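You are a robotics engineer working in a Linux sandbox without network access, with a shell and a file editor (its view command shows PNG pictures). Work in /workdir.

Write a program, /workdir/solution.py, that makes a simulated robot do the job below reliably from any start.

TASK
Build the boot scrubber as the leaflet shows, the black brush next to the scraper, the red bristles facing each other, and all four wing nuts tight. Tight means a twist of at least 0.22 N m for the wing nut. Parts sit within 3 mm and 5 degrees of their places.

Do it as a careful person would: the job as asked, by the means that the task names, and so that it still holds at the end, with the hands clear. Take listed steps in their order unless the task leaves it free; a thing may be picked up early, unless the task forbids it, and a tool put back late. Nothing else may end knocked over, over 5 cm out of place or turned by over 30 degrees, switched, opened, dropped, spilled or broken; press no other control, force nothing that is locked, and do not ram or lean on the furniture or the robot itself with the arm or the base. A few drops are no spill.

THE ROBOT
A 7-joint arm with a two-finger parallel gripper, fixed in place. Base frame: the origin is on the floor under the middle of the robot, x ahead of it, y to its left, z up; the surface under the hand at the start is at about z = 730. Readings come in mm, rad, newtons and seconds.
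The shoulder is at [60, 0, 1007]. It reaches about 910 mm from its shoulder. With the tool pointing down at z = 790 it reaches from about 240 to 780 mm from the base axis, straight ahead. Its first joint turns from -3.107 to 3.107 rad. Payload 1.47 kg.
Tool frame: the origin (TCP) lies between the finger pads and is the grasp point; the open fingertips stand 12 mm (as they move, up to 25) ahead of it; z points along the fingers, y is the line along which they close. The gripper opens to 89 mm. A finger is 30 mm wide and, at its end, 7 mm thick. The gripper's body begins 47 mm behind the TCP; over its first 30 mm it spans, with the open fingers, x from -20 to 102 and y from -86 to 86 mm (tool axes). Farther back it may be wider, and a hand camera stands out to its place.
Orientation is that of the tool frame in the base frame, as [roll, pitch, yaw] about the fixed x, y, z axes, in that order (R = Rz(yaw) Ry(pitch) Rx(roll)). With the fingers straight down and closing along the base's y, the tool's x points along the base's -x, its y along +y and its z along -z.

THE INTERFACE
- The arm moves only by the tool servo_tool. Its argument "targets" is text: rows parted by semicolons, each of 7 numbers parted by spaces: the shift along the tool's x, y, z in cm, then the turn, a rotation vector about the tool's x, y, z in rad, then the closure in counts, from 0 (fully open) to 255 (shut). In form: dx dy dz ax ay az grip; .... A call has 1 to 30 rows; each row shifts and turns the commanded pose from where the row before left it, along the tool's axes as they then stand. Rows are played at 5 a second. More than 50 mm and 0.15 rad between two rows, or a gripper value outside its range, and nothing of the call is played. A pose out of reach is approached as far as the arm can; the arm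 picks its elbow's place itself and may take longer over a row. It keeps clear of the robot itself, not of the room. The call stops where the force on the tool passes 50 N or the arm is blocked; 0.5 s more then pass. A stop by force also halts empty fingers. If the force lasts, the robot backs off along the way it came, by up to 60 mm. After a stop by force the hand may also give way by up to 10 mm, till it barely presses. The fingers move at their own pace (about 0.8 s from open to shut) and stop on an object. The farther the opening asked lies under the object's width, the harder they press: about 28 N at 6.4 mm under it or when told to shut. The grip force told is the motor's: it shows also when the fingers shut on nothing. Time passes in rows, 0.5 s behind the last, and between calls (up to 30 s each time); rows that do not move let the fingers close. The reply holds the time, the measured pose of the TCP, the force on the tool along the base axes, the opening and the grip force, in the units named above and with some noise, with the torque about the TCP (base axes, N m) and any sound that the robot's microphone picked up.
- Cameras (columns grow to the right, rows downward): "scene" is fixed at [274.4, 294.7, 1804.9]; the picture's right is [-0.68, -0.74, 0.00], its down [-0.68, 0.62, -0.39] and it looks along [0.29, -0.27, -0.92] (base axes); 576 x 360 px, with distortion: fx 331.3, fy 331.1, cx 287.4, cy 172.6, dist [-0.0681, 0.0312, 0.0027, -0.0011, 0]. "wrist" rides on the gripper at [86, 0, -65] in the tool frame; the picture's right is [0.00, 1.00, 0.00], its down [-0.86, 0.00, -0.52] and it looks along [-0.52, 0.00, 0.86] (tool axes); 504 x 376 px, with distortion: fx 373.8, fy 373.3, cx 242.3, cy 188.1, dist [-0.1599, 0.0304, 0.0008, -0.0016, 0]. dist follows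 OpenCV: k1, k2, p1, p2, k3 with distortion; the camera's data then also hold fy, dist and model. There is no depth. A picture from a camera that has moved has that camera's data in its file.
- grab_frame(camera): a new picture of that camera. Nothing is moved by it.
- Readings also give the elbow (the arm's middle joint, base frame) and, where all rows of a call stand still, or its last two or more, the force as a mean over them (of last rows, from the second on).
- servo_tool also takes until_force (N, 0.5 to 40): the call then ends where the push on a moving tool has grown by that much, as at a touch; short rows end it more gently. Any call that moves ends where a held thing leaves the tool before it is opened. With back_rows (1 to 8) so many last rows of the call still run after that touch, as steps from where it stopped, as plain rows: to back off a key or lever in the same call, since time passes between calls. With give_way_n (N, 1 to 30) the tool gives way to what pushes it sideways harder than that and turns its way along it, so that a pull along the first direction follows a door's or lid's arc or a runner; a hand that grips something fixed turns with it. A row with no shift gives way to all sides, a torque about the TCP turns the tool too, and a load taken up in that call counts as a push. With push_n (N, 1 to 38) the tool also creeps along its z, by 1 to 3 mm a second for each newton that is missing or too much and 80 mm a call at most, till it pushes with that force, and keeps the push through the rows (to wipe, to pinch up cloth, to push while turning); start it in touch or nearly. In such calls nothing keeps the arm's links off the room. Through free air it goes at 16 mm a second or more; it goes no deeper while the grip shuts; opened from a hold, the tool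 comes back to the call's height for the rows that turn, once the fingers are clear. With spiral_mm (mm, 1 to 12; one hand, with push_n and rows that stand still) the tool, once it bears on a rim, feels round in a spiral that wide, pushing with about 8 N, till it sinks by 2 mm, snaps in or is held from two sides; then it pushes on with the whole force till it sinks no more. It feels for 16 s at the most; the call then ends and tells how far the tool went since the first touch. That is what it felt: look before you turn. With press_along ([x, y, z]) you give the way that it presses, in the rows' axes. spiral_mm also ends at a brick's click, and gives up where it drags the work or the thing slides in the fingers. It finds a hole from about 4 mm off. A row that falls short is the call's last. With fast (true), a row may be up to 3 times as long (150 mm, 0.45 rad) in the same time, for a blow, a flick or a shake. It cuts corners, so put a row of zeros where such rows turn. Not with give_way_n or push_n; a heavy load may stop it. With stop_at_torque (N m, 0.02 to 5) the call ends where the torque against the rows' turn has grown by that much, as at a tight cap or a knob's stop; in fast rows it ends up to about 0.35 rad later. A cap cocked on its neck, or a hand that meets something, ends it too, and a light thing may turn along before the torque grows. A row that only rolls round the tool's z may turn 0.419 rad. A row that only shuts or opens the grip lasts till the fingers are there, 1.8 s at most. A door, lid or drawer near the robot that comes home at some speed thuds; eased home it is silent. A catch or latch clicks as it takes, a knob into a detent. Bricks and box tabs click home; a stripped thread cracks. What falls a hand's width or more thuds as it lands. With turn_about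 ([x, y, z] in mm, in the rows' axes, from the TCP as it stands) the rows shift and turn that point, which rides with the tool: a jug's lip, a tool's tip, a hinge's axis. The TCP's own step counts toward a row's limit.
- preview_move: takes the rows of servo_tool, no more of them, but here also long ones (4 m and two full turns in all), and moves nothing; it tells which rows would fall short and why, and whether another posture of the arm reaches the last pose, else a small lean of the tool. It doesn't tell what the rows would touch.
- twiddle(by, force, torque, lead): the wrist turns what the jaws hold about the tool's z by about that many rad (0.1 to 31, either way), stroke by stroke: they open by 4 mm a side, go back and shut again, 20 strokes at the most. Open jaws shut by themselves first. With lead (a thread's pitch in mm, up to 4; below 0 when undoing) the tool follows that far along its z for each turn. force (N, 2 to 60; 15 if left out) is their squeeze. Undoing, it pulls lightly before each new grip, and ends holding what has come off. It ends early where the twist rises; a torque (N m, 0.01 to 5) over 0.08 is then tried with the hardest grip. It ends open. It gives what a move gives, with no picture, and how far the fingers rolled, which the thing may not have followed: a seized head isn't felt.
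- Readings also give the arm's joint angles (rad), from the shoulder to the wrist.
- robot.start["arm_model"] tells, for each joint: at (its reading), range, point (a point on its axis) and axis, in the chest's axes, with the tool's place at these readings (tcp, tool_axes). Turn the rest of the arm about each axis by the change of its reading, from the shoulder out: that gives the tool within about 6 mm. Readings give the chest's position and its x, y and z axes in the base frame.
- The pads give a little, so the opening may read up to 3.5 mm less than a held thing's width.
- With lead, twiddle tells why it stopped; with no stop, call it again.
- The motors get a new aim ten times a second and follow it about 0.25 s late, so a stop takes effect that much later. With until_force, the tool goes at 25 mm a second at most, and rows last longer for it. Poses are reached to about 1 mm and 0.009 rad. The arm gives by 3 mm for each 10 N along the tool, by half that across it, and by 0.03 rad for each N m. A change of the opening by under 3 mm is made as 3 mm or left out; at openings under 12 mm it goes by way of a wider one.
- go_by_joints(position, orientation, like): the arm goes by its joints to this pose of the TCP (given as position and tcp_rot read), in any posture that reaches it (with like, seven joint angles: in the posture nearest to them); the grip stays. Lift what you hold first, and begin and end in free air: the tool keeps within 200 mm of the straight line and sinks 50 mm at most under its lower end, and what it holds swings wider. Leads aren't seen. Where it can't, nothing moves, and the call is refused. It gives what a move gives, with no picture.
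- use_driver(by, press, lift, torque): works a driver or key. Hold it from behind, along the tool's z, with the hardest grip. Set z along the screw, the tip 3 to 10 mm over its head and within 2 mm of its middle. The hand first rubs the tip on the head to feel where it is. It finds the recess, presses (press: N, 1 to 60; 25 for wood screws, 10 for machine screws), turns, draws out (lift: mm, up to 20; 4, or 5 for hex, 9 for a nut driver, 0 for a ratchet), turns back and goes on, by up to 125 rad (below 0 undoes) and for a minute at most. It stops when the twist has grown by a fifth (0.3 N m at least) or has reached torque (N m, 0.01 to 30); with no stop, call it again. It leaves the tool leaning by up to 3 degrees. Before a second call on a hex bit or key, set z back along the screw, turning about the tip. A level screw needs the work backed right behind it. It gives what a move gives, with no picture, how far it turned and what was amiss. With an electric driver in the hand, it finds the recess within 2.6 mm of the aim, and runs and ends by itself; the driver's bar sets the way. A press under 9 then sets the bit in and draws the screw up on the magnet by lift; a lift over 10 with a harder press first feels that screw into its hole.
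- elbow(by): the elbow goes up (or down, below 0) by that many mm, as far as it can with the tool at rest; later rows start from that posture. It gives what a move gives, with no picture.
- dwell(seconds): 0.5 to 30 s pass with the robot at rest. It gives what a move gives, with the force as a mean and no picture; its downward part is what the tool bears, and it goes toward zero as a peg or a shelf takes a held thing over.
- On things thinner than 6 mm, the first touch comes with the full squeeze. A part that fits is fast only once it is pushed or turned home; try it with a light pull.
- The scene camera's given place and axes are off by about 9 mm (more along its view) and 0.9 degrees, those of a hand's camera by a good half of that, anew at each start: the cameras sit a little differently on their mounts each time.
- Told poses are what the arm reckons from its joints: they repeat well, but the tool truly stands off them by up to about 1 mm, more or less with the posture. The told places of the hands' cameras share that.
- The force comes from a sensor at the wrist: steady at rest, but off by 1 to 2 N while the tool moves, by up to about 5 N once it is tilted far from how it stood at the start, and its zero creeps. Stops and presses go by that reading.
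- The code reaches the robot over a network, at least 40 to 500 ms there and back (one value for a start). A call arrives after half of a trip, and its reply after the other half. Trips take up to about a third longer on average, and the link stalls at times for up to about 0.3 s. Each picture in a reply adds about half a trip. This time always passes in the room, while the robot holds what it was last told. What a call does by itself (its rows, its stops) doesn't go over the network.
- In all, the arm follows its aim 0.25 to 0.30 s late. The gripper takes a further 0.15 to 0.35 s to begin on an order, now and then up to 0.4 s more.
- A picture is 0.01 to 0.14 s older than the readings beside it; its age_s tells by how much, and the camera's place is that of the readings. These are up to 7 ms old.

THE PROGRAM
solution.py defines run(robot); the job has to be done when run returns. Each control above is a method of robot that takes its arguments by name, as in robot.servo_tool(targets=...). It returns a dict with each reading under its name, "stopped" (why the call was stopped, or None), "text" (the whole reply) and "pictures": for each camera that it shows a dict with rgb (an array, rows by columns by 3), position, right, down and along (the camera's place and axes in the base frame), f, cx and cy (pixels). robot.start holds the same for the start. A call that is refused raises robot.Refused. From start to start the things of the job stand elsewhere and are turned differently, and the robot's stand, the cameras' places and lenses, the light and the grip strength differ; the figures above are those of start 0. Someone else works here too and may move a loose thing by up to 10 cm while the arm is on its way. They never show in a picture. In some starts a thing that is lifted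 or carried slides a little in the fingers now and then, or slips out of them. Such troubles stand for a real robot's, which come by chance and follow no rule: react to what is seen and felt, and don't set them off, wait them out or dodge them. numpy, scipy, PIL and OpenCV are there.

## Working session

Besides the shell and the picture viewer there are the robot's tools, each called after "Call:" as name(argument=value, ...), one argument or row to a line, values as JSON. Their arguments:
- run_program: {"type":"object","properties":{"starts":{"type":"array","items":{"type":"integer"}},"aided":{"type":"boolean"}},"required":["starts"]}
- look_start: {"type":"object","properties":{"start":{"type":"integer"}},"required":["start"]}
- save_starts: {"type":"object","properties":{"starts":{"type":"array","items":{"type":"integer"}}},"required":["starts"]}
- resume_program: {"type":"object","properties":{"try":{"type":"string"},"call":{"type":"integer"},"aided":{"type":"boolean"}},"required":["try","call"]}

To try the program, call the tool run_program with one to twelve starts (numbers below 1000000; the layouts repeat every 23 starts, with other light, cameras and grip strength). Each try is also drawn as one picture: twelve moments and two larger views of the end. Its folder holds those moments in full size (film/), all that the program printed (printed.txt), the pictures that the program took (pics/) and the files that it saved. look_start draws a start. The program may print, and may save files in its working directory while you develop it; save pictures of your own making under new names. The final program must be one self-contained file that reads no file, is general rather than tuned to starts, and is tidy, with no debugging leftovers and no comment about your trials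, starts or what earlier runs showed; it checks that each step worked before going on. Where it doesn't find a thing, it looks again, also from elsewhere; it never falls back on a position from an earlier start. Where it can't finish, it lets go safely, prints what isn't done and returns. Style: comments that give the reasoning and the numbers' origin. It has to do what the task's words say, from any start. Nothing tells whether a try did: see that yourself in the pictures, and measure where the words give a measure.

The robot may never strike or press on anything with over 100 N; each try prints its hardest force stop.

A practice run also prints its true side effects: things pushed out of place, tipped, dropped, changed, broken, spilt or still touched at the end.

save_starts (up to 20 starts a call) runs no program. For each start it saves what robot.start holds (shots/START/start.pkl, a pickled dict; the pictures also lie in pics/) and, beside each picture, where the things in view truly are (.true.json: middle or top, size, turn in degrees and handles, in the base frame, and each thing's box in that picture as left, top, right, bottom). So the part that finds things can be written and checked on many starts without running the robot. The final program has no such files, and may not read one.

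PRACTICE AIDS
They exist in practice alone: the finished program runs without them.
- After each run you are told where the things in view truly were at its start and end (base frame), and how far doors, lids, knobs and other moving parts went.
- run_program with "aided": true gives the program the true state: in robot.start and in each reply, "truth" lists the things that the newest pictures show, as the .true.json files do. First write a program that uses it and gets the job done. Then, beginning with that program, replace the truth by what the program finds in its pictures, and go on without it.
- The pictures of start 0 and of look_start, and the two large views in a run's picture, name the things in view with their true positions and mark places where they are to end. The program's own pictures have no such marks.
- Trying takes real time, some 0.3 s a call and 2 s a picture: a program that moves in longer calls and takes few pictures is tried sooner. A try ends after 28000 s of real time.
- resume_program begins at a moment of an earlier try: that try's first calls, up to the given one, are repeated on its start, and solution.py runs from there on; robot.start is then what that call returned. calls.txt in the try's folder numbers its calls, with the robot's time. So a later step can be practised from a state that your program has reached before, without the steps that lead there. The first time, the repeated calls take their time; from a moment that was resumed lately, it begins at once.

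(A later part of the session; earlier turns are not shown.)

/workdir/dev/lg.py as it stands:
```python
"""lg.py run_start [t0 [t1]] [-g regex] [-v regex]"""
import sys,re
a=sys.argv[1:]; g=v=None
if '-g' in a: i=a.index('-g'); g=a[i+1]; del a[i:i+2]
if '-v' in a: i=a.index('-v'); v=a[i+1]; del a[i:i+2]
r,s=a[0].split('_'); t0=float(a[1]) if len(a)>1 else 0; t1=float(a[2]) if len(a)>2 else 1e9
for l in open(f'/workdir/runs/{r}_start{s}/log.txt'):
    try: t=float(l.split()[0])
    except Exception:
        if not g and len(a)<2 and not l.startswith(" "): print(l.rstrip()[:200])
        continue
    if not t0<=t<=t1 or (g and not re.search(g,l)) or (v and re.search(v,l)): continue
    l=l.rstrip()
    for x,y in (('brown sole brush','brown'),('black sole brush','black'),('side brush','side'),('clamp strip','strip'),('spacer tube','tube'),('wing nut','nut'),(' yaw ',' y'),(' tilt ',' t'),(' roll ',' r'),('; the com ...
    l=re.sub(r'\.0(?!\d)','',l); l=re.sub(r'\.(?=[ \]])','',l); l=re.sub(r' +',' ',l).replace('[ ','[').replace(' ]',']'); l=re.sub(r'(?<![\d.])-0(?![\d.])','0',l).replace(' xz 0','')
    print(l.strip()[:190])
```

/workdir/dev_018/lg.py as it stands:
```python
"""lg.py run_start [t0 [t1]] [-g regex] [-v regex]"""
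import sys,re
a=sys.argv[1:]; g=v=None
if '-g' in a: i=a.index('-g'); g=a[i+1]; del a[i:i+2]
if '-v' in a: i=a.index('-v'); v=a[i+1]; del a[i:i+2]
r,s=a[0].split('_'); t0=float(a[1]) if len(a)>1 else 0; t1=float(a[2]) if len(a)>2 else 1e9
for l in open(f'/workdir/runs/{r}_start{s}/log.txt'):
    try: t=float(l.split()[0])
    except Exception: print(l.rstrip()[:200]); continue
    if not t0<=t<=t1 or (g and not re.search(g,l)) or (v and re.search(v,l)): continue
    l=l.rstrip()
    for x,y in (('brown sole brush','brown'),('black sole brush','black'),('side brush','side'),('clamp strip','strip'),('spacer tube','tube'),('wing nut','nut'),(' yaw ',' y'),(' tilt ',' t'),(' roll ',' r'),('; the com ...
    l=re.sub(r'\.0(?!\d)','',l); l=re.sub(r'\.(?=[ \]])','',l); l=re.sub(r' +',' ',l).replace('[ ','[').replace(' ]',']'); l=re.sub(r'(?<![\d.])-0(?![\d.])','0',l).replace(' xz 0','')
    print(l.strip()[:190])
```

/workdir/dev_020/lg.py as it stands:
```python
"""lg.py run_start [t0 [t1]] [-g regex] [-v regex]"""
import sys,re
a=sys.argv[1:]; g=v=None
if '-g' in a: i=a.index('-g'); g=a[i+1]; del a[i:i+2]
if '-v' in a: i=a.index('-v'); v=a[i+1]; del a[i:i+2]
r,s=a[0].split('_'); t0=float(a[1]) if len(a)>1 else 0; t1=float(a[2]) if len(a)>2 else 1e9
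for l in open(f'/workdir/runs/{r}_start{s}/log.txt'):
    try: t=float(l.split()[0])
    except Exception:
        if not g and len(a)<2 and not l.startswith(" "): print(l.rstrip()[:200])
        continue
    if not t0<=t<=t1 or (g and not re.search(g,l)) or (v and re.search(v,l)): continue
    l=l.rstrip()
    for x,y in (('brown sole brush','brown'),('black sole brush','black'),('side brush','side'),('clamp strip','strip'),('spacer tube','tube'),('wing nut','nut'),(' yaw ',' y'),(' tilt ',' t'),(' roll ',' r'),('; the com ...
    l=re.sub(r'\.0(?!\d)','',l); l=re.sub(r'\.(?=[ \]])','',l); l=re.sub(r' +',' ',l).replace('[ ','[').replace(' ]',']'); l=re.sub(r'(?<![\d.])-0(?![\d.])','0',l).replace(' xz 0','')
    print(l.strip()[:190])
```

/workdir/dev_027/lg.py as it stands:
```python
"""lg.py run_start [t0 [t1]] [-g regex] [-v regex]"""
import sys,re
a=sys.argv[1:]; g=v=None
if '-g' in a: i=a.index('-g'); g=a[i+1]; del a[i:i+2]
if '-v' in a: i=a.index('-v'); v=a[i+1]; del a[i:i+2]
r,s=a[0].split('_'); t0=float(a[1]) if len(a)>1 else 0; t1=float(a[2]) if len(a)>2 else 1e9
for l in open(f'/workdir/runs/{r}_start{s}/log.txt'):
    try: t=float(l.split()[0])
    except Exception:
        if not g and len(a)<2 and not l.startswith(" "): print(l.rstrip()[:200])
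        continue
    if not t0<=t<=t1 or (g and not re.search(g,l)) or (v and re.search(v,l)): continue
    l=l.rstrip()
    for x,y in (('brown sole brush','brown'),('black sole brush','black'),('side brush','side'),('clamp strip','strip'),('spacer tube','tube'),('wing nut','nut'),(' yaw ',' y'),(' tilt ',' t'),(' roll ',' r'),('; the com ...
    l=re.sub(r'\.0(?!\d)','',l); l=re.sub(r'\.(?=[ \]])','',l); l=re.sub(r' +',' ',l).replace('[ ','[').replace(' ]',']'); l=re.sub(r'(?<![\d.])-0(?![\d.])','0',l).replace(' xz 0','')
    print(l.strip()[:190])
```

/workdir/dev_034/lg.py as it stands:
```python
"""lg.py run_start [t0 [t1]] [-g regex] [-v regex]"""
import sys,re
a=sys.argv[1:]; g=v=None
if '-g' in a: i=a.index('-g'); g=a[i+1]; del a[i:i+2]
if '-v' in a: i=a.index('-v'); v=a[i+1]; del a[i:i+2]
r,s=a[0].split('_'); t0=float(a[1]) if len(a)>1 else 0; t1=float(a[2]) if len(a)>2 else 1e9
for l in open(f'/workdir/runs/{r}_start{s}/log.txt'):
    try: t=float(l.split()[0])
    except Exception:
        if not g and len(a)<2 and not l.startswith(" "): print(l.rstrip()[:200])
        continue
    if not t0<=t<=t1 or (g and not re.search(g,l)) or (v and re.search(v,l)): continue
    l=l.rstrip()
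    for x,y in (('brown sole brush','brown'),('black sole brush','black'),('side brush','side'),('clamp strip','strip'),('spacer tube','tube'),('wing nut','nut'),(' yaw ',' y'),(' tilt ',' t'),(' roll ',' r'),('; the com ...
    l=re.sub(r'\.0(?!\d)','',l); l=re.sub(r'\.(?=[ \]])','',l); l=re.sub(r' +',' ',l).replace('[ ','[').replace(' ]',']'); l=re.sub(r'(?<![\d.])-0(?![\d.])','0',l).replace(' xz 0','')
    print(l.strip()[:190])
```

Call:
run_program(
  starts=[299,300,301,302,303,304,305,306,307,308,309,311],
  aided=true,
)

```text
start 299: the program ran to its end; ended at 1271 s after 587 calls; force stops 0; side effects: none; picture: runs/035_start299/film.png
truly, at the start (base frame, mm): black sole brush middle [802.0, -286.0, 760.0], turned 32.0 degrees; brown sole brush middle [706.0, -309.0, 760.0], turned -90.0 degrees; brown sole brush middle [634.0, -309.0, 760.0], turned -90.0 degrees; mud scraper middle [573.0, -309.0, 766.0], turned -90.0 degrees; side brush middle [698.0, 338.0, 758.0], turned -90.0 degrees; clamp strip middle [698.0, 163.0, 751.0], turned -90.0 degrees; side brush middle [698.0, 246.0, 758.0], turned -90.0 degrees; clamp strip middle [698.0, -181.0, 751.0], turned -90.0 degrees; spacer tube middle [552.0, 324.0, 759.0], turned -169.0 degrees; spacer tube middle [533.0, 290.0, 759.0], turned -90.0 degrees; spacer tube middle [524.0, 27.0, 759.0], turned -95.0 degrees; spacer tube middle [571.0, 246.0, 759.0], turned -4.0 degrees; wing nut middle [432.0, -208.0, 738.0], turned 16.0 degrees; wing nut middle [483.0, -239.0, 739.0], turned 168.0 degrees; wing nut middle [449.0, -323.0, 738.0], turned 27.0 degrees; wing nut middle [467.0, -380.0, 738.0], turned -81.0 degrees
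truly, at the end (base frame, mm): black sole brush middle [623.0, -8.0, 767.0], turned 90.0 degrees; brown sole brush middle [747.0, -9.0, 767.0], turned -90.0 degrees; brown sole brush middle [685.0, -8.0, 767.0], turned -90.0 degrees; mud scraper middle [575.0, -8.0, 773.0], turned -90.0 degrees; side brush middle [686.0, -87.0, 801.0], turned 90.0 degrees; clamp strip middle [686.0, 83.0, 819.0], turned -90.0 degrees; side brush middle [686.0, 69.0, 801.0], turned -90.0 degrees; clamp strip middle [685.0, -101.0, 819.0], turned -90.0 degrees; spacer tube middle [753.0, -101.0, 766.0], turned 155.0 degrees; spacer tube middle [617.0, -101.0, 766.0], turned -115.0 degrees; spacer tube middle [616.0, 84.0, 766.0], turned -62.0 degrees; spacer tube middle [752.0, 84.0, 766.0], turned -22.0 degrees; wing nut middle [617.0, -101.0, 831.0], turned 124.0 degrees; wing nut middle [617.0, 83.0, 831.0], turned -27.0 degrees; wing nut middle [753.0, -100.0, 831.0], turned -161.0 degrees; wing nut middle [753.0, 84.0, 831.0], turned 135.0 degrees
The boot scrubber is built, and its four wing nuts are tight.

start 300: the program ran to its end; ended at 1435 s after 696 calls; force stops 0; side effects: none; picture: runs/035_start300/film.png
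truly, at the start (base frame, mm): black sole brush middle [778.0, -359.0, 760.0], turned -90.0 degrees; brown sole brush middle [706.0, -359.0, 760.0], turned -90.0 degrees; brown sole brush middle [634.0, -359.0, 760.0], turned -90.0 degrees; mud scraper middle [573.0, -359.0, 766.0], turned -90.0 degrees; side brush middle [698.0, 287.0, 758.0], turned -90.0 degrees; clamp strip middle [698.0, 113.0, 751.0], turned -90.0 degrees; side brush middle [726.0, 205.0, 758.0], turned -90.0 degrees; clamp strip middle [698.0, -231.0, 751.0], turned -90.0 degrees; spacer tube middle [592.0, 359.0, 739.0], turned -7.0 degrees; spacer tube middle [459.0, 306.0, 739.0], turned -80.0 degrees; spacer tube middle [576.0, 223.0, 759.0], turned -116.0 degrees; spacer tube middle [465.0, 173.0, 748.0], turned -105.0 degrees; wing nut middle [477.0, -111.0, 738.0], turned -40.0 degrees; wing nut middle [445.0, -269.0, 738.0], turned -138.0 degrees; wing nut middle [453.0, -341.0, 738.0], turned 82.0 degrees; wing nut middle [500.0, -421.0, 749.0], turned -41.0 degrees
truly, at the end (base frame, mm): black sole brush middle [623.0, -59.0, 767.0], turned -90.0 degrees; brown sole brush middle [747.0, -59.0, 767.0], turned -90.0 degrees; brown sole brush middle [685.0, -59.0, 767.0], turned -90.0 degrees; mud scraper middle [574.0, -59.0, 773.0], turned -90.0 degrees; side brush middle [685.0, -137.0, 801.0], turned 90.0 degrees; clamp strip middle [684.0, 33.0, 819.0], turned -90.0 degrees; side brush middle [685.0, 19.0, 801.0], turned -90.0 degrees; clamp strip middle [684.0, -151.0, 819.0], turned -90.0 degrees; spacer tube middle [753.0, -150.0, 766.0], turned -115.0 degrees; spacer tube middle [617.0, -151.0, 766.0], turned -136.0 degrees; spacer tube middle [752.0, 33.0, 766.0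], turned -148.0 degrees; spacer tube middle [616.0, 33.0, 766.0], turned -131.0 degrees; wing nut middle [616.0, 33.0, 831.0], turned 141.0 degrees; wing nut middle [617.0, -151.0, 831.0], turned 127.0 degrees; wing nut middle [752.0, 33.0, 831.0], turned -40.0 degrees; wing nut middle [753.0, -151.0, 831.0], turned 124.0 degrees
The boot scrubber is built, and its four wing nuts are tight.

start 301: the program ran to its end; ended at 1529 s after 681 calls; force stops 0; side effects: none; picture: runs/035_start301/film.png
truly, at the start (base frame, mm): black sole brush middle [778.0, -259.0, 760.0], turned -90.0 degrees; brown sole brush middle [706.0, -259.0, 760.0], turned -90.0 degrees; brown sole brush middle [634.0, -259.0, 760.0], turned -90.0 degrees; mud scraper middle [573.0, -259.0, 766.0], turned -90.0 degrees; side brush middle [698.0, 388.0, 758.0], turned -90.0 degrees; clamp strip middle [698.0, 213.0, 751.0], turned -90.0 degrees; side brush middle [698.0, 296.0, 758.0], turned -90.0 degrees; clamp strip middle [698.0, -131.0, 751.0], turned -90.0 degrees; spacer tube middle [467.0, 333.0, 739.0], turned -95.0 degrees; spacer tube middle [591.0, 459.0, 739.0], turned 179.0 degrees; spacer tube middle [462.0, 293.0, 739.0], turned 94.0 degrees; spacer tube middle [544.0, 258.0, 759.0], turned 21.0 degrees; wing nut middle [525.0, -17.0, 749.0], turned -166.0 degrees; wing nut middle [438.0, -101.0, 738.0], turned -131.0 degrees; wing nut middle [499.0, -254.0, 749.0], turned 33.0 degrees; wing nut middle [503.0, -316.0, 749.0], turned -144.0 degrees
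truly, at the end (base frame, mm): black sole brush middle [623.0, 42.0, 767.0], turned -90.0 degrees; brown sole brush middle [747.0, 41.0, 767.0], turned 90.0 degrees; brown sole brush middle [685.0, 41.0, 767.0], turned -90.0 degrees; mud scraper middle [575.0, 41.0, 773.0], turned -90.0 degrees; side brush middle [685.0, -38.0, 801.0], turned 90.0 degrees; clamp strip middle [686.0, 133.0, 819.0], turned -90.0 degrees; side brush middle [685.0, 119.0, 801.0], turned -90.0 degrees; clamp strip middle [685.0, -51.0, 819.0], turned -90.0 degrees; spacer tube middle [617.0, -51.0, 766.0], turned 44.0 degrees; spacer tube middle [753.0, -51.0, 766.0], turned -133.0 degrees; spacer tube middle [753.0, 133.0, 766.0], turned 62.0 degrees; spacer tube middle [617.0, 133.0, 766.0], turned 1.0 degrees; wing nut middle [617.0, 133.0, 831.0], turned -28.0 degrees; wing nut middle [616.0, -51.0, 831.0], turned -39.0 degrees; wing nut middle [752.0, -51.0, 831.0], turned -40.0 degrees; wing nut middle [753.0, 133.0, 831.0], turned 155.0 degrees
The boot scrubber is built, and its four wing nuts are tight.

start 302: the program ran to its end; ended at 1632 s after 763 calls; force stops 0; side effects: none; picture: runs/035_start302/film.png
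truly, at the start (base frame, mm): black sole brush middle [778.0, -409.0, 760.0], turned -90.0 degrees; brown sole brush middle [706.0, -409.0, 760.0], turned -90.0 degrees; brown sole brush middle [634.0, -409.0, 760.0], turned -90.0 degrees; mud scraper middle [573.0, -409.0, 766.0], turned -90.0 degrees; side brush middle [698.0, 238.0, 758.0], turned -90.0 degrees; clamp strip middle [698.0, 63.0, 751.0], turned -90.0 degrees; side brush middle [698.0, 146.0, 758.0], turned -90.0 degrees; clamp strip middle [698.0, -281.0, 751.0], turned -90.0 degrees; spacer tube middle [499.0, 268.0, 759.0], turned 24.0 degrees; spacer tube middle [465.0, 236.0, 739.0], turned -97.0 degrees; spacer tube middle [444.0, 124.0, 748.0], turned 2.0 degrees; spacer tube middle [435.0, -45.0, 748.0], turned -12.0 degrees; wing nut middle [456.0, -370.0, 738.0], turned 111.0 degrees; wing nut middle [538.0, -385.0, 749.0], turned 65.0 degrees; wing nut middle [425.0, -422.0, 738.0], turned -27.0 degrees; wing nut middle [518.0, -468.0, 751.0], turned -90.0 degrees
truly, at the end (base frame, mm): black sole brush middle [623.0, -110.0, 767.0], turned -90.0 degrees; brown sole brush middle [747.0, -110.0, 767.0], turned -90.0 degrees; brown sole brush middle [685.0, -110.0, 767.0], turned -90.0 degrees; mud scraper middle [575.0, -110.0, 773.0], turned -90.0 degrees; side brush middle [685.0, -188.0, 801.0], turned 90.0 degrees; clamp strip middle [685.0, -17.0, 819.0], turned 90.0 degrees; side brush middle [685.0, -31.0, 801.0], turned -90.0 degrees; clamp strip middle [686.0, -202.0, 819.0], turned -90.0 degrees; spacer tube middle [617.0, -201.0, 766.0], turned -37.0 degrees; spacer tube middle [752.0, -201.0, 766.0], turned 153.0 degrees; spacer tube middle [617.0, -18.0, 766.0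], turned -24.0 degrees; wing nut middle [617.0, -17.0, 831.0], turned 142.0 degrees; wing nut middle [753.0, -201.0, 831.0], turned 122.0 degrees; wing nut middle [753.0, -17.0, 831.0], turned -41.0 degrees; wing nut middle [617.0, -201.0, 831.0], turned -53.0 degrees; scrubber base middle [673.0, -109.0, 788.0], turned -90.0 degrees
The boot scrubber is built, and its four wing nuts are tight.

start 303: the program ran to its end; ended at 1373 s after 646 calls; force stops 0; side effects: none; picture: runs/035_start303/film.png
truly, at the start (base frame, mm): black sole brush middle [778.0, -409.0, 760.0], turned -90.0 degrees; brown sole brush middle [717.0, -386.0, 760.0], turned 96.0 degrees; brown sole brush middle [634.0, -409.0, 760.0], turned -90.0 degrees; mud scraper middle [573.0, -409.0, 766.0], turned -90.0 degrees; side brush middle [698.0, 238.0, 758.0], turned -90.0 degrees; clamp strip middle [698.0, 63.0, 751.0], turned -90.0 degrees; side brush middle [698.0, 146.0, 758.0], turned -90.0 degrees; clamp strip middle [698.0, -281.0, 751.0], turned -90.0 degrees; spacer tube middle [461.0, 194.0, 739.0], turned 85.0 degrees; spacer tube middle [553.0, 309.0, 739.0], turned -179.0 degrees; spacer tube middle [504.0, 14.0, 759.0], turned 167.0 degrees; spacer tube middle [454.0, 13.0, 748.0], turned 78.0 degrees; wing nut middle [460.0, -162.0, 738.0], turned 134.0 degrees; wing nut middle [499.0, -323.0, 749.0], turned 175.0 degrees; wing nut middle [488.0, -377.0, 741.0], turned 83.0 degrees; wing nut middle [496.0, -458.0, 749.0], turned 127.0 degrees
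truly, at the end (base frame, mm): black sole brush middle [624.0, -109.0, 767.0], turned -90.0 degrees; brown sole brush middle [748.0, -109.0, 767.0], turned 90.0 degrees; brown sole brush middle [685.0, -109.0, 767.0], turned -90.0 degrees; mud scraper middle [575.0, -109.0, 773.0], turned -90.0 degrees; side brush middle [686.0, -187.0, 801.0], turned 90.0 degrees; clamp strip middle [686.0, -17.0, 819.0], turned 90.0 degrees; side brush middle [686.0, -30.0, 801.0], turned -90.0 degrees; clamp strip middle [686.0, -201.0, 819.0], turned -90.0 degrees; spacer tube middle [753.0, -17.0, 766.0], turned 75.0 degrees; spacer tube middle [753.0, -200.0, 766.0], turned -3.0 degrees; spacer tube middle [617.0, -200.0, 766.0], turned 137.0 degrees; spacer tube middle [617.0, -17.0, 766.0], turned 76.0 degrees; wing nut middle [617.0, -17.0, 831.0], turned -41.0 degrees; wing nut middle [617.0, -201.0, 831.0], turned 124.0 degrees; wing nut middle [753.0, -17.0, 831.0], turned -44.0 degrees; wing nut middle [753.0, -201.0, 831.0], turned 121.0 degrees
The boot scrubber is built, and its four wing nuts are tight.

start 304: the program ran to its end; ended at 1291 s after 606 calls; force stops 1, the hardest at 50 N; side effects: none; picture: runs/035_start304/film.png
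truly, at the start (base frame, mm): black sole brush middle [789.0, -338.0, 760.0], turned -118.0 degrees; brown sole brush middle [706.0, -359.0, 760.0], turned -90.0 degrees; brown sole brush middle [634.0, -359.0, 760.0], turned -90.0 degrees; mud scraper middle [573.0, -359.0, 766.0], turned -90.0 degrees; side brush middle [698.0, 288.0, 758.0], turned -90.0 degrees; clamp strip middle [698.0, 113.0, 751.0], turned -90.0 degrees; side brush middle [698.0, 196.0, 758.0], turned -90.0 degrees; clamp strip middle [698.0, -231.0, 751.0], turned -90.0 degrees; spacer tube middle [578.0, 257.0, 759.0], turned 92.0 degrees; spacer tube middle [533.0, 240.0, 759.0], turned -90.0 degrees; spacer tube middle [434.0, 104.0, 748.0], turned 15.0 degrees; spacer tube middle [498.0, 7.0, 759.0], turned -155.0 degrees; wing nut middle [522.0, -134.0, 749.0], turned -180.0 degrees; wing nut middle [474.0, -234.0, 737.0], turned -117.0 degrees; wing nut middle [528.0, -376.0, 749.0], turned -121.0 degrees; wing nut middle [442.0, -401.0, 738.0], turned -67.0 degrees
truly, at the end (base frame, mm): black sole brush middle [623.0, -58.0, 767.0], turned -90.0 degrees; brown sole brush middle [747.0, -59.0, 767.0], turned -90.0 degrees; brown sole brush middle [685.0, -59.0, 767.0], turned -90.0 degrees; mud scraper middle [575.0, -59.0, 773.0], turned -90.0 degrees; side brush middle [686.0, -137.0, 801.0], turned 90.0 degrees; clamp strip middle [685.0, 33.0, 819.0], turned -90.0 degrees; side brush middle [686.0, 19.0, 801.0], turned -90.0 degrees; clamp strip middle [685.0, -151.0, 819.0], turned -90.0 degrees; spacer tube middle [753.0, -151.0, 766.0], turned 49.0 degrees; spacer tube middle [753.0, 33.0, 766.0], turned -121.0 degrees; spacer tube middle [617.0, 33.0, 766.0],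 turned -18.0 degrees; spacer tube middle [617.0, -150.0, 766.0], turned -176.0 degrees; wing nut middle [617.0, 33.0, 831.0], turned 137.0 degrees; wing nut middle [753.0, -151.0, 831.0], turned -57.0 degrees; wing nut middle [617.0, -151.0, 831.0], turned 124.0 degrees; wing nut middle [753.0, 33.0, 831.0], turned -43.0 degrees
The boot scrubber is built, and its four wing nuts are tight.

start 305: the program ran to its end; ended at 1361 s after 608 calls; force stops 0; side effects: none; picture: runs/035_start305/film.png
truly, at the start (base frame, mm): black sole brush middle [779.0, -393.0, 760.0], turned -87.0 degrees; brown sole brush middle [706.0, -359.0, 760.0], turned -90.0 degrees; brown sole brush middle [634.0, -359.0, 760.0], turned -90.0 degrees; mud scraper middle [573.0, -359.0, 766.0], turned -90.0 degrees; side brush middle [698.0, 287.0, 758.0], turned -90.0 degrees; clamp strip middle [698.0, 113.0, 751.0], turned -90.0 degrees; side brush middle [698.0, 195.0, 758.0], turned -90.0 degrees; clamp strip middle [698.0, -231.0, 751.0], turned -90.0 degrees; spacer tube middle [546.0, 257.0, 759.0], turned -147.0 degrees; spacer tube middle [466.0, 264.0, 739.0], turned 75.0 degrees; spacer tube middle [483.0, -14.0, 748.0], turned 45.0 degrees; spacer tube middle [456.0, 85.0, 748.0], turned 48.0 degrees; wing nut middle [472.0, -199.0, 738.0], turned -180.0 degrees; wing nut middle [458.0, -316.0, 738.0], turned 80.0 degrees; wing nut middle [466.0, -359.0, 738.0], turned 1.0 degrees; wing nut middle [518.0, -418.0, 751.0], turned -90.0 degrees
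truly, at the end (base frame, mm): black sole brush middle [624.0, -59.0, 767.0], turned 90.0 degrees; brown sole brush middle [748.0, -59.0, 767.0], turned -90.0 degrees; brown sole brush middle [686.0, -59.0, 767.0], turned -90.0 degrees; mud scraper middle [575.0, -59.0, 773.0], turned -90.0 degrees; side brush middle [686.0, -137.0, 801.0], turned 90.0 degrees; clamp strip middle [686.0, 33.0, 819.0], turned -90.0 degrees; side brush middle [686.0, 20.0, 801.0], turned -90.0 degrees; clamp strip middle [686.0, -151.0, 819.0], turned -90.0 degrees; spacer tube middle [753.0, 33.0, 766.0], turned -175.0 degrees; spacer tube middle [753.0, -151.0, 766.0], turned -57.0 degrees; spacer tube middle [617.0, -151.0, 766.0], turned 33.0 degrees; spacer tube middle [617.0, 33.0, 766.0], turned 34.0 degrees; wing nut middle [617.0, 33.0, 831.0], turned 141.0 degrees; wing nut middle [753.0, 33.0, 831.0], turned -40.0 degrees; wing nut middle [753.0, -151.0, 831.0], turned 169.0 degrees; wing nut middle [617.0, -151.0, 831.0], turned -55.0 degrees
The boot scrubber is built, and its four wing nuts are tight.

start 306: the program ran to its end; ended at 1391 s after 596 calls; force stops 0; side effects: none; picture: runs/035_start306/film.png
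truly, at the start (base frame, mm): black sole brush middle [820.0, -226.0, 759.0], turned 134.0 degrees; brown sole brush middle [706.0, -259.0, 760.0], turned -90.0 degrees; brown sole brush middle [634.0, -259.0, 760.0], turned -90.0 degrees; mud scraper middle [573.0, -259.0, 766.0], turned -90.0 degrees; side brush middle [698.0, 388.0, 758.0], turned -90.0 degrees; clamp strip middle [698.0, 213.0, 751.0], turned -90.0 degrees; side brush middle [698.0, 296.0, 758.0], turned -90.0 degrees; clamp strip middle [698.0, -131.0, 751.0], turned -90.0 degrees; spacer tube middle [562.0, 462.0, 739.0], turned 6.0 degrees; spacer tube middle [578.0, 337.0, 759.0], turned 58.0 degrees; spacer tube middle [443.0, 261.0, 748.0], turned 3.0 degrees; spacer tube middle [494.0, 324.0, 759.0], turned 109.0 degrees; wing nut middle [424.0, -123.0, 738.0], turned 158.0 degrees; wing nut middle [477.0, -143.0, 738.0], turned -100.0 degrees; wing nut middle [460.0, -233.0, 738.0], turned 150.0 degrees; wing nut middle [465.0, -293.0, 738.0], turned -154.0 degrees
truly, at the end (base frame, mm): black sole brush middle [623.0, 41.0, 767.0], turned 90.0 degrees; brown sole brush middle [747.0, 41.0, 767.0], turned 90.0 degrees; brown sole brush middle [685.0, 42.0, 767.0], turned -90.0 degrees; mud scraper middle [575.0, 42.0, 773.0], turned -90.0 degrees; side brush middle [685.0, -37.0, 801.0], turned 90.0 degrees; clamp strip middle [685.0, 134.0, 819.0], turned -90.0 degrees; side brush middle [685.0, 120.0, 801.0], turned -90.0 degrees; clamp strip middle [685.0, -50.0, 819.0], turned -90.0 degrees; spacer tube middle [752.0, 133.0, 766.0], turned -19.0 degrees; spacer tube middle [753.0, -50.0, 766.0], turned 44.0 degrees; spacer tube middle [616.0, 134.0, 766.0], turned -3.0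 degrees; spacer tube middle [617.0, -50.0, 766.0], turned 68.0 degrees; wing nut middle [617.0, -51.0, 831.0], turned -42.0 degrees; wing nut middle [617.0, 133.0, 831.0], turned -25.0 degrees; wing nut middle [753.0, -51.0, 831.0], turned 139.0 degrees; wing nut middle [753.0, 133.0, 831.0], turned 155.0 degrees
The boot scrubber is built, and its four wing nuts are tight.

start 307: the program ran to its end; ended at 1623 s after 776 calls; force stops 0; side effects: none; picture: runs/035_start307/film.png
truly, at the start (base frame, mm): black sole brush middle [831.0, -184.0, 755.0], turned -93.0 degrees; brown sole brush middle [706.0, -159.0, 760.0], turned -90.0 degrees; brown sole brush middle [634.0, -159.0, 760.0], turned -90.0 degrees; mud scraper middle [573.0, -159.0, 766.0], turned -90.0 degrees; side brush middle [698.0, 488.0, 758.0], turned -90.0 degrees; clamp strip middle [698.0, 313.0, 751.0], turned -90.0 degrees; side brush middle [659.0, 398.0, 758.0], turned -101.0 degrees; clamp strip middle [698.0, -31.0, 751.0], turned -90.0 degrees; spacer tube middle [574.0, 471.0, 759.0], turned 12.0 degrees; spacer tube middle [468.0, 500.0, 739.0], turned 100.0 degrees; spacer tube middle [466.0, 232.0, 739.0], turned 92.0 degrees; spacer tube middle [494.0, 300.0, 759.0], turned 146.0 degrees; wing nut middle [473.0, 3.0, 738.0], turned 120.0 degrees; wing nut middle [544.0, -48.0, 749.0], turned -20.0 degrees; wing nut middle [484.0, -165.0, 740.0], turned -81.0 degrees; wing nut middle [475.0, -212.0, 738.0], turned -14.0 degrees
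truly, at the end (base frame, mm): black sole brush middle [623.0, 141.0, 767.0], turned -90.0 degrees; brown sole brush middle [747.0, 141.0, 767.0], turned -90.0 degrees; brown sole brush middle [685.0, 141.0, 767.0], turned -90.0 degrees; mud scraper middle [575.0, 141.0, 773.0], turned -90.0 degrees; side brush middle [686.0, 63.0, 801.0], turned 90.0 degrees; clamp strip middle [685.0, 233.0, 819.0], turned -91.0 degrees; side brush middle [685.0, 219.0, 801.0], turned -90.0 degrees; clamp strip middle [685.0, 49.0, 819.0], turned -90.0 degrees; spacer tube middle [617.0, 49.0, 766.0], turned -47.0 degrees; spacer tube middle [753.0, 232.0, 766.0], turned 26.0 degrees; spacer tube middle [753.0, 50.0, 766.0], turned 127.0 degrees; spacer tube middle [617.0, 234.0, 766.0], turned 142.0 degrees; wing nut middle [617.0, 49.0, 831.0], turned 139.0 degrees; wing nut middle [617.0, 233.0, 831.0], turned -9.0 degrees; wing nut middle [753.0, 49.0, 831.0], turned 139.0 degrees; wing nut middle [753.0, 233.0, 831.0], turned -56.0 degrees
The boot scrubber is built, and its four wing nuts are tight.

start 308: the program ran to its end; ended at 1308 s after 611 calls; force stops 0; side effects: none; picture: runs/035_start308/film.png
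truly, at the start (base frame, mm): black sole brush middle [799.0, -347.0, 760.0], turned 53.0 degrees; brown sole brush middle [706.0, -309.0, 760.0], turned -90.0 degrees; brown sole brush middle [634.0, -309.0, 760.0], turned -90.0 degrees; mud scraper middle [573.0, -309.0, 766.0], turned -90.0 degrees; side brush middle [698.0, 338.0, 758.0], turned -90.0 degrees; clamp strip middle [698.0, 163.0, 751.0], turned -90.0 degrees; side brush middle [698.0, 246.0, 758.0], turned -90.0 degrees; clamp strip middle [698.0, -181.0, 751.0], turned -90.0 degrees; spacer tube middle [511.0, 332.0, 759.0], turned 81.0 degrees; spacer tube middle [573.0, 410.0, 739.0], turned 169.0 degrees; spacer tube middle [460.0, 258.0, 748.0], turned -136.0 degrees; spacer tube middle [459.0, 127.0, 748.0], turned -85.0 degrees; wing nut middle [434.0, -181.0, 738.0], turned -173.0 degrees; wing nut middle [470.0, -266.0, 738.0], turned 124.0 degrees; wing nut middle [433.0, -337.0, 738.0], turned -35.0 degrees; wing nut middle [518.0, -368.0, 751.0], turned -90.0 degrees
truly, at the end (base frame, mm): black sole brush middle [623.0, -8.0, 767.0], turned 90.0 degrees; brown sole brush middle [747.0, -8.0, 767.0], turned -90.0 degrees; brown sole brush middle [685.0, -8.0, 767.0], turned -90.0 degrees; mud scraper middle [574.0, -8.0, 773.0], turned -90.0 degrees; side brush middle [686.0, -87.0, 801.0], turned 90.0 degrees; clamp strip middle [685.0, 83.0, 819.0], turned -90.0 degrees; side brush middle [686.0, 69.0, 801.0], turned -90.0 degrees; clamp strip middle [685.0, -101.0, 819.0], turned -90.0 degrees; spacer tube middle [753.0, 83.0, 766.0], turned 53.0 degrees; spacer tube middle [752.0, -100.0, 766.0], turned 154.0 degrees; spacer tube middle [617.0, -100.0, 766.0], turned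 -173.0 degrees; spacer tube middle [617.0, 83.0, 766.0], turned -101.0 degrees; wing nut middle [617.0, 83.0, 831.0], turned 155.0 degrees; wing nut middle [753.0, 83.0, 831.0], turned 138.0 degrees; wing nut middle [753.0, -101.0, 831.0], turned -145.0 degrees; wing nut middle [617.0, -101.0, 831.0], turned -60.0 degrees
The boot scrubber is built, and its four wing nuts are tight.

start 309: the program ran to its end; ended at 1151 s after 577 calls; force stops 0; side effects: none; picture: runs/035_start309/film.png
truly, at the start (base frame, mm): black sole brush middle [790.0, -349.0, 760.0], turned 64.0 degrees; brown sole brush middle [706.0, -359.0, 760.0], turned -90.0 degrees; brown sole brush middle [634.0, -359.0, 760.0], turned -90.0 degrees; mud scraper middle [573.0, -359.0, 766.0], turned -90.0 degrees; side brush middle [718.0, 304.0, 758.0], turned 90.0 degrees; clamp strip middle [698.0, 113.0, 751.0], turned -90.0 degrees; side brush middle [698.0, 196.0, 758.0], turned -90.0 degrees; clamp strip middle [698.0, -231.0, 751.0], turned -90.0 degrees; spacer tube middle [503.0, 284.0, 759.0], turned 157.0 degrees; spacer tube middle [550.0, 249.0, 759.0], turned 173.0 degrees; spacer tube middle [457.0, -23.0, 748.0], turned 108.0 degrees; spacer tube middle [429.0, 181.0, 748.0], turned 152.0 degrees; wing nut middle [508.0, -166.0, 749.0], turned 17.0 degrees; wing nut middle [449.0, -267.0, 738.0], turned 115.0 degrees; wing nut middle [509.0, -322.0, 749.0], turned -140.0 degrees; wing nut middle [430.0, -387.0, 738.0], turned 5.0 degrees
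truly, at the end (base frame, mm): black sole brush middle [623.0, -59.0, 767.0], turned 90.0 degrees; brown sole brush middle [747.0, -59.0, 767.0], turned -90.0 degrees; brown sole brush middle [685.0, -59.0, 767.0], turned -90.0 degrees; mud scraper middle [575.0, -59.0, 773.0], turned -90.0 degrees; side brush middle [685.0, -137.0, 801.0], turned 90.0 degrees; clamp strip middle [686.0, 33.0, 819.0], turned -90.0 degrees; side brush middle [686.0, 19.0, 801.0], turned -90.0 degrees; clamp strip middle [686.0, -151.0, 819.0], turned -90.0 degrees; spacer tube middle [617.0, -150.0, 766.0], turned 113.0 degrees; spacer tube middle [753.0, -150.0, 766.0], turned 134.0 degrees; spacer tube middle [617.0, 33.0, 766.0], turned 114.0 degrees; spacer tube middle [753.0, 33.0, 766.0], turned 119.0 degrees; wing nut middle [617.0, 33.0, 831.0], turned 136.0 degrees; wing nut middle [617.0, -151.0, 831.0], turned 122.0 degrees; wing nut middle [753.0, -151.0, 831.0], turned -56.0 degrees; wing nut middle [753.0, 33.0, 831.0], turned -41.0 degrees
The boot scrubber is built, and its four wing nuts are tight.

start 311: the program ran to its end; ended at 1351 s after 574 calls; force stops 0; side effects: none; picture: runs/035_start311/film.png
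truly, at the start (base frame, mm): black sole brush middle [812.0, -343.0, 760.0], turned -89.0 degrees; brown sole brush middle [706.0, -359.0, 760.0], turned -90.0 degrees; brown sole brush middle [634.0, -359.0, 760.0], turned -90.0 degrees; mud scraper middle [573.0, -359.0, 766.0], turned -90.0 degrees; side brush middle [707.0, 313.0, 758.0], turned -97.0 degrees; clamp strip middle [698.0, 113.0, 751.0], turned -90.0 degrees; side brush middle [698.0, 196.0, 758.0], turned -90.0 degrees; clamp strip middle [698.0, -231.0, 751.0], turned -90.0 degrees; spacer tube middle [565.0, 287.0, 759.0], turned 103.0 degrees; spacer tube middle [557.0, 355.0, 739.0], turned 10.0 degrees; spacer tube middle [530.0, 54.0, 759.0], turned -34.0 degrees; spacer tube middle [512.0, -8.0, 759.0], turned -122.0 degrees; wing nut middle [507.0, -137.0, 749.0], turned 141.0 degrees; wing nut middle [444.0, -218.0, 738.0], turned 61.0 degrees; wing nut middle [518.0, -350.0, 751.0], turned -90.0 degrees; wing nut middle [482.0, -396.0, 739.0], turned -173.0 degrees
truly, at the end (base frame, mm): black sole brush middle [623.0, -58.0, 767.0], turned -90.0 degrees; brown sole brush middle [747.0, -59.0, 767.0], turned -90.0 degrees; brown sole brush middle [685.0, -58.0, 767.0], turned -90.0 degrees; mud scraper middle [575.0, -58.0, 773.0], turned -90.0 degrees; side brush middle [685.0, -137.0, 801.0], turned 90.0 degrees; clamp strip middle [685.0, 33.0, 819.0], turned -90.0 degrees; side brush middle [685.0, 20.0, 801.0], turned -91.0 degrees; clamp strip middle [685.0, -151.0, 819.0], turned -90.0 degrees; spacer tube middle [753.0, 33.0, 766.0], turned 62.0 degrees; spacer tube middle [752.0, -151.0, 766.0], turned -128.0 degrees; spacer tube middle [617.0, -151.0, 766.0], turned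 -86.0 degrees; spacer tube middle [617.0, 33.0, 766.0], turned -107.0 degrees; wing nut middle [753.0, 33.0, 831.0], turned 139.0 degrees; wing nut middle [617.0, 33.0, 831.0], turned 134.0 degrees; wing nut middle [616.0, -151.0, 831.0], turned -53.0 degrees; wing nut middle [752.0, -151.0, 831.0], turned 123.0 degrees
The boot scrubber is built, and its four wing nuts are tight.
```

```bash
cd /workdir/dev; for r in ../runs/035_start*; do n=$(basename $r | sed 's/_start/_/'); python3 lg.py $n | awk -v n=$n '/fetch /{f=$3} /TROUBLE|SOUND|NOT TIGHT|base has moved|shove|too high/{print n, f, $0}' | cut -c1-130; done; grep -n "50 N\|passed\|blocked" ../runs/035_start304/trace.txt | cut -c1-300
```

```text
035_300 black 162.8 TROUBLE a move was stopped (row 5: the held thing left the tool)
035_300 tube 434.2 TROUBLE it is not where it was
035_300 nut 1176.5 SOUND ['heard: thud']
035_300 nut 1178.5 TROUBLE a move was stopped (row 7: the held thing left the tool)
035_301 black 178.7 TROUBLE it would not go in
035_301 tube 326.6 shove y180 t0 r0 [503.4 292 766.8] [-39 0 0]
035_301 nut 756.9 base has moved
035_302 brown 123.9 TROUBLE it does not sit in its place
035_302 brown 214.9 TROUBLE it does not sit in its place
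035_302 nut 1157.2 SOUND ['heard: thud']
035_302 nut 1159.2 TROUBLE a move was stopped (the held thing left the tool)
035_302 nut 1181.7 TROUBLE the fingers closed to 15.2 mm
035_302 nut 1258.3 TROUBLE it is not where it was
035_303 nut 1124.8 TROUBLE a move was stopped (row 5: the held thing left the tool)
035_303 nut 1139 TROUBLE it is not where it was
035_304 black 136.1 TROUBLE a move was stopped (row 2: the force on the tool passed its limit at 50 N (the readings are from after
035_304 nut 557.2 TROUBLE the fingers closed to 3.6 mm
035_304 nut 629.9 TROUBLE it is not where it was
035_304 nut 775.2 TROUBLE a move was stopped (row 5: the held thing left the tool)
035_307 black 134.6 shove y-2 t40 r0 [778.7 -226.5 772.3] [88.9 -3.8 0]
035_307 tube 413.8 SOUND ['heard: thud']
035_307 tube 416.7 TROUBLE a move was stopped (the held thing left the tool)
035_307 tube 441.5 SOUND ['heard: thud']
035_307 tube 443.8 TROUBLE a move was stopped (row 6: the held thing left the tool)
035_307 side 589 TROUBLE a move was stopped (row 5: the held thing left the tool)
035_307 nut 729.3 SOUND ['heard: thud']
035_307 nut 732.2 TROUBLE a move was stopped (the held thing left the tool)
035_307 nut 764.8 TROUBLE a move was stopped (row 3: the held thing left the tool)
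035_307 nut 909.9 TROUBLE the hand cannot get at it
035_307 nut 912.9 TROUBLE the hand cannot get at it
035_307 nut 1094.1 TROUBLE the hand cannot get at it
035_307 nut 1105.4 TROUBLE the hand cannot get at it
035_307 nut 1116.8 TROUBLE the hand cannot get at it
035_307 nut 1126.7 TROUBLE the hand cannot get at it
035_307 nut 1135.6 TROUBLE the hand cannot get at it
035_307 nut 1144.9 TROUBLE the hand cannot get at it
035_307 nut 1148.2 TROUBLE the hand cannot get at it
035_307 nut 1151.5 TROUBLE the hand cannot get at it
035_307 nut 1175.2 SOUND ['heard: thud']
035_307 nut 1177.9 TROUBLE a move was stopped (the held thing left the tool)
035_307 nut 1413.8 SOUND ['heard: thud']
035_307 nut 1416 TROUBLE a move was stopped (row 7: the held thing left the tool)
035_308 nut 1094.7 TROUBLE it is not where it was
035_309 nut 966.4 TROUBLE it is not where it was
47:64 136.1 servo_tool 5 {} [782.1, -333.2, 788.9] f [0.1, -0.3, 2.1] t [0.06, 0.04, 0.04] w 34.0 25.5 q [-0.4, 1.11, -0.04, 1.02, 0.02, 0.56, 1.64] stopped in row 2: the force on the tool passed its limit at 50 N (the  []
```

```bash
cd /workdir/dev; python3 lg.py 035_304 115 200 | cut -c1-200; awk '$2>122 && $2<145' ../runs/035_start304/trace.txt | cut -c1-250; echo; python3 lg.py 035_301 130 260 | cut -c1-200; echo;  python3 lg.py 035_302 85 290 -v 'ways' | cut -c1-200
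```

```text
117.5 pressed 0 1.15 f [-0.6 -0.2 0.9]
117.5 fetch black [788.1 -337.9 760.5] y62 t0 call 55
121.6 seen 16 black [788.2 -338.3 760.6] y62 t0 [1 1] | [789 -338 760] y-118 t0
127.5 seen 17 black [787.9 -338.6 760.6] y62 t0 [0.95 0.92] | [789 -338 760] y-118 t0
127.5 plan stage y-118 t0 r-26 w 44 70 cost 152 rough -> [372.5 -240.6 730.3] y-38 t0 r-26
135 astray [1.9 -0.7 8.3] [-1 -0.2 6.8] 1 {} False
135 grip 41.2 off [-0.3 -5.4 -6.6] f [-1 -0.2 6.8]
136.1 TROUBLE a move was stopped (row 2: the force on the tool passed its limit at 50 N (the readings are from after the stop))
142.2 in hand 18 DOUBT [0 0 0] [] w 34 black [372.5 -240.3 880.4] y142 t0 | [373 -240 877] y-38 t13
147.4 put down dz 6.54 True
150.5 fetch black [372.8 -241.2 755.8] y142 t0 call 72
159.6 ways up 0.99 [0.99 0.68]
159.6 seen 20 black [372.2 -239.3 749.7] y142 t0 [0.99 1] | [374 -239 749] y-38 t0
166.8 ways up 0.99 [0.99 0.62]
166.8 seen 21 black [372.6 -239.5 749.7] y142 t0 [0.99 0.98] | [374 -239 749] y-38 t0
166.8 plan final y-38 t10 r0 w 40 58 cost 10 -> [621.8 -59.6 748.3] y-90 t10 r0
174.4 grip 40 off [-0.1 -0.2 -0.5] f [0.5 0 0.3]
179.1 in hand 22 [0.4 0.1 0] [72 0.85] w 40 black [622.3 -60 880.3] y91 t0 | [623 -59 880] y-89 t0
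185.1 lowered [-0.1 0 4.1] drop 3.53 f [0.2 0.1 0.2]
192.1 pressed 0 1.21 f [0.2 0.3 0.8]
192.1 fetch scraper [571.8 -358.5 765] y90 t0 call 92
198.5 seen 23 scraper [572.3 -359.3 764.7] y90 t0 [0.97 0.97] | [573 -359 766] y-90 t0
198.5 plan final y-90 t10 r0 w 4 22 cost 10 -> [573.8 -59.8 748.3] y-90 t10 r0
59 126.2 go_by_joints  {} [781.0, -332.6, 906.4] f [0.1, -0.5, 0.0] t [0.08, 0.02, 0.05] w 88.4 0.0 q [-0.41, 0.95, -0.03, 0.96, -0.0, 0.78, 1.64]  []
60 127.5 servo_tool 3 {} [780.5, -332.1, 838.7] f [0.4, -0.3, 0.4] t [0.07, 0.07, 0.03] w 70.4 0.0 q [-0.4, 1.02, -0.04, 1.03, 0.0, 0.64, 1.64]  []
62 132.9 servo_tool 13 {'until_force': 6} [780.6, -333.0, 777.1] f [0.1, -0.4, -0.2] t [0.06, -0.01, 0.06] w 70.4 0.0 q [-0.4, 1.13, -0.04, 1.01, 0.01, 0.55, 1.64]  []
63 135.0 servo_tool 1 {} [782.4, -333.5, 785.2] f [-1.0, -0.2, 6.8] t [0.07, 0.05, 0.06] w 41.2 27.2 q [-0.4, 1.12, -0.04, 1.01, 0.01, 0.55, 1.64]  []
64 136.1 servo_tool 5 {} [782.1, -333.2, 788.9] f [0.1, -0.3, 2.1] t [0.06, 0.04, 0.04] w 34.0 25.5 q [-0.4, 1.11, -0.04, 1.02, 0.02, 0.56, 1.64] stopped in row 2: the force on the tool passed its limit at 50 N (the  []
65 137.0 servo_tool 1 {} [782.1, -333.2, 788.9] f [0.1, -0.4, 2.7] t [0.07, 0.03, 0.04] w 34.0 25.9 q [-0.4, 1.11, -0.04, 1.02, 0.02, 0.56, 1.64]  []
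66 138.9 servo_tool 5 {} [780.2, -332.7, 905.8] f [0.3, -0.2, -0.6] t [0.06, 0.06, 0.04] w 34.0 26.3 q [-0.39, 0.94, -0.06, 0.98, 0.03, 0.76, 1.63]  []
67 142.2 go_by_joints  {} [368.7, -244.5, 905.1] f [0.2, 0.0, -0.4] t [-0.02, 0.03, 0.02] w 34.0 26.4 q [-0.72, -0.15, -0.06, 2.4, 0.27, 0.94, -0.28]  []
69 143.8 servo_tool 3 {} [368.3, -244.7, 829.0] f [0.2, -0.1, -0.8] t [0.02, 0.04, 0.02] w 34.0 26.2 q [-0.7, 0.0, -0.07, 2.48, 0.35, 0.71, -0.37]  []

131.2 seen 16 black [779.1 -260 760.8] y90 t0 [0.95 0.91] | [778 -259 760] y-90 t0
131.2 plan stage y90 t0 r14 w 44 70 cost 128 rough -> [403.8 -199.8 730.4] y-30 t0 r14
139.1 grip 40.7 off [-0.6 -0.1 -0.9] f [0 0.2 2.5]
144.5 in hand 17 [-1 0 0] [76 0.57] w 40.7 black [402.2 -198.9 880.4] y-30 t0 | [401 -198 881] y150 t1
150.7 put down dz -0.72 True
154 fetch black [403.4 -199.9 748.7] y-30 t0 call 68
158.8 seen 18 black [403.2 -200.4 749.6] y-30 t0 [1 1] | [402 -199 749] y150 t0
166.4 seen 19 black [403.4 -200.3 749.6] y-30 t0 [0.98 0.95] | [402 -199 749] y150 t0
166.4 plan final y-30 t10 r0 w 40 58 cost 10 -> [624.2 39.8 748.4] y90 t10 r0
173.7 grip 40 off [-0.1 0.2 0.3] f [-0.1 0 0.4]
178.7 in hand 20 [2 0.5 12.6] [72 0.33 0.68] w 40 black [624.1 38 880.2] y90 t13 xz 13 | [623 41 880] y-90 t0
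178.7 TROUBLE it would not go in
184.8 in hand 21 [-0.3 0.1 -0.1] [76 0.78] w 40 black [404.1 20.4 880.7] y10 t0 | [404 22 880] y-170 t12
188.8 put down dz 12.6 True
202.5 base checked 0.93 [0 0.2 0 0 0 0]
202.5 fetch black [404.6 20.9 762] y10 t0 call 93
213.5 ways up 0.98 [0.98 0.68]
213.5 seen 26 black [406.1 20.6 749.9] y10 t0 [0.98 1] | [405 22 749] y-170 t0
220.9 ways up 0.92 [0.92 0.76]
220.9 seen 27 black [406.7 20.5 749.9] y10 t0 [0.92 0.84] | [405 22 749] y-170 t0
220.9 plan final y10 t5 r0 w 40 58 cost 12.2 -> [624.2 39.8 748.4] y90 t5 r0
228.9 grip 40 off [-1 -0.2 -0.4] f [-0.1 0 0.4]
233.8 in hand 28 [-0.4 5 0] [60 0.59] w 40 black [624.3 39.8 875.3] y90 t0 | [623 41 879] y-90 t0
241.3 lowered [0.3 -0.3 0.1] drop -1.29 f [0 0.1 -0.3]
248.4 pressed 0 1.38 f [-0.6 -0.1 1.3]
248.4 fetch scraper [573.9 -259.9 765.5] y90 t0 call 113
253.6 seen 29 scraper [574 -260.1 764.8] y90 t0 [0.9 0.9] | [573 -259 766] y-90 t0
253.6 plan final y90 t5 r0 w 4 22 cost 5 -> [576.2 39.9 748.4] y90 t5 r0
259.2 grip 4.1 off [-0.1 -0.1 0] f [-0.1 0.3 0.4]

88.1 found brown [707.7 -407.6 760.8] y90 t0 0.97 | [706 -409 760] y-90 t0
88.1 fetch brown [707.7 -407.6 760.8] y90 t0 call 38
90.7 seen 13 brown [707.2 -407.8 760.7] y90 t0 [0.96 0.96] | [706 -409 760] y-90 t0
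97.2 seen 14 brown [707.4 -407.7 760.8] y90 t0 [0.92 0.88] | [706 -409 760] y-90 t0
97.2 plan final y-90 t20 r0 w 40 58 cost 34.4 -> [747.8 -109.6 748.8] y-90 t20 r0
104 grip 40 off [0.2 0.5 -1] f [0.4 -0.3 2.4]
107.5 in hand 15 [0 0 0] [0] w 40 brown [747.6 -108.7 880.7] y90 t0 | [747 -110 880] y-90 t0
113.6 touch at -2.22 f [-0.1 0.1 1.3] t [-11 -1 -2]
115.8 astray [0.1 0 3] [-0.8 1.2 5.4] 7 {'until_force': 7} False
115.8 firmer -6.02 f [-0.8 1.2 5.4]
115.8 lowered [0.1 0 4.2] drop 3.01 f [-0.8 1.2 5.4]
117.9 astray [-0.1 0.1 2.9] [0.1 0.1 0.3] 1 {} False
123.9 pressed 0 5.06 f [-0.6 0.4 1.2]
123.9 TROUBLE it does not sit in its place
137.8 base checked 0.88 [-0.1 0.4 0 0 0 0.1]
137.8 fetch brown [747.9 -109.6 772.3] y90 t1 xz -1 call 64
147.5 seen 20 brown [747.1 -109.9 767.9] y91 t0 [0.93 0.88] | [747 -110 771] y-90 t4
152.7 seen 21 brown [747.6 -109.4 767.9] y90 t0 [0.82 0.73] | [747 -110 771] y-90 t4
152.7 plan stage y-90 t10 r0 w 40 50 cost 77.5 -> [403.6 -71.1 730.8] y-70 t10 r0
159.9 grip 40 off [0.4 -0.1 -0.3] f [0.6 0.3 0.3]
164.7 in hand 22 [1.2 0 0.1] [68 0.98] w 40 brown [403.5 -72.1 881] y110 t0 | [402 -71 885] y-70 t4
170.9 put down dz -0.73 True
174.9 fetch brown [403.2 -71.3 749.1] y110 t0 call 81
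177.9 seen 23 brown [401.6 -71 749.7] y110 t0 [0.94 0.94] | [402 -70 749] y-70 t0
177.9 found tube [440.1 -41.5 748.8] y3 t0 0.98 | [439 -41 748] y-9 t0
184.5 seen 24 brown [402.5 -71.7 749.8] y110 t0 [0.86 0.8] | [402 -70 749] y-70 t0
184.5 plan final y110 t5 r0 w 40 58 cost 12.2 -> [747.8 -109.6 748.8] y-90 t5 r0
192 grip 40 off [0 0 -0.2] f [0.5 0.2 0.2]
199 in hand 25 [0 0 0] [0] w 40 brown [747.8 -109.7 880.4] y-89 t0 | [747 -112 879] y90 t0
204.6 touch at -0.05 f [0.7 0.4 0.8] t [-13 13 -1]
207.8 firmer -5.45 f [0.6 0 1.2] stopped
207.8 lowered [0.5 0.2 4.8] drop 3.85 f [0.6 0 1.2] stopped
214.9 pressed 0 4.52 f [0.2 0 0.8]
214.9 TROUBLE it does not sit in its place
228.9 base checked 0.88 [-0.1 0.4 0 0 0 0.1]
228.9 fetch brown [748.2 -109.4 772.7] y-90 t1 xz 1 call 107
238.6 seen 30 brown [747.2 -111.3 767.9] y-89 t0 [0.94 0.91] | [747 -111 772] y90 t4
243.8 seen 31 brown [747.3 -110.6 767.9] y-89 t0 [0.82 0.73] | [747 -111 772] y90 t4
243.8 plan stage y-89 t10 r0 w 40 50 cost 77.5 -> [403.9 -131.1 730.8] y31 t10 r0
250.4 grip 40 off [0.6 -0.7 -0.3] f [0.9 -0.1 2.1]
256.1 in hand 32 [0.8 0 0.1] [68 0.95] w 40 brown [404.8 -131.1 881] y31 t0 | [403 -132 885] y-150 t5
262 put down dz 0.19 True
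265 fetch brown [404 -131.6 750] y31 t0 call 124
268.3 seen 33 brown [403.5 -132.6 749.8] y31 t0 [0.96 0.96] | [403 -132 749] y-150 t0
275.1 seen 34 brown [403.5 -132.6 749.8] y30 t0 [0.9 0.83] | [403 -132 749] y-150 t0
275.1 plan final y-150 t10 r0 w 40 58 cost 10 -> [747.8 -109.6 748.8] y-90 t10 r0
283 grip 40 off [0 -0.4 0.1] f [0.3 0.2 0.9]
287.7 in hand 35 [-2.9 8.9 -0.1] [68 0.81] w 40 brown [748 -108.9 871.5] y90 t0 | [747 -109 879] y-90 t0
```

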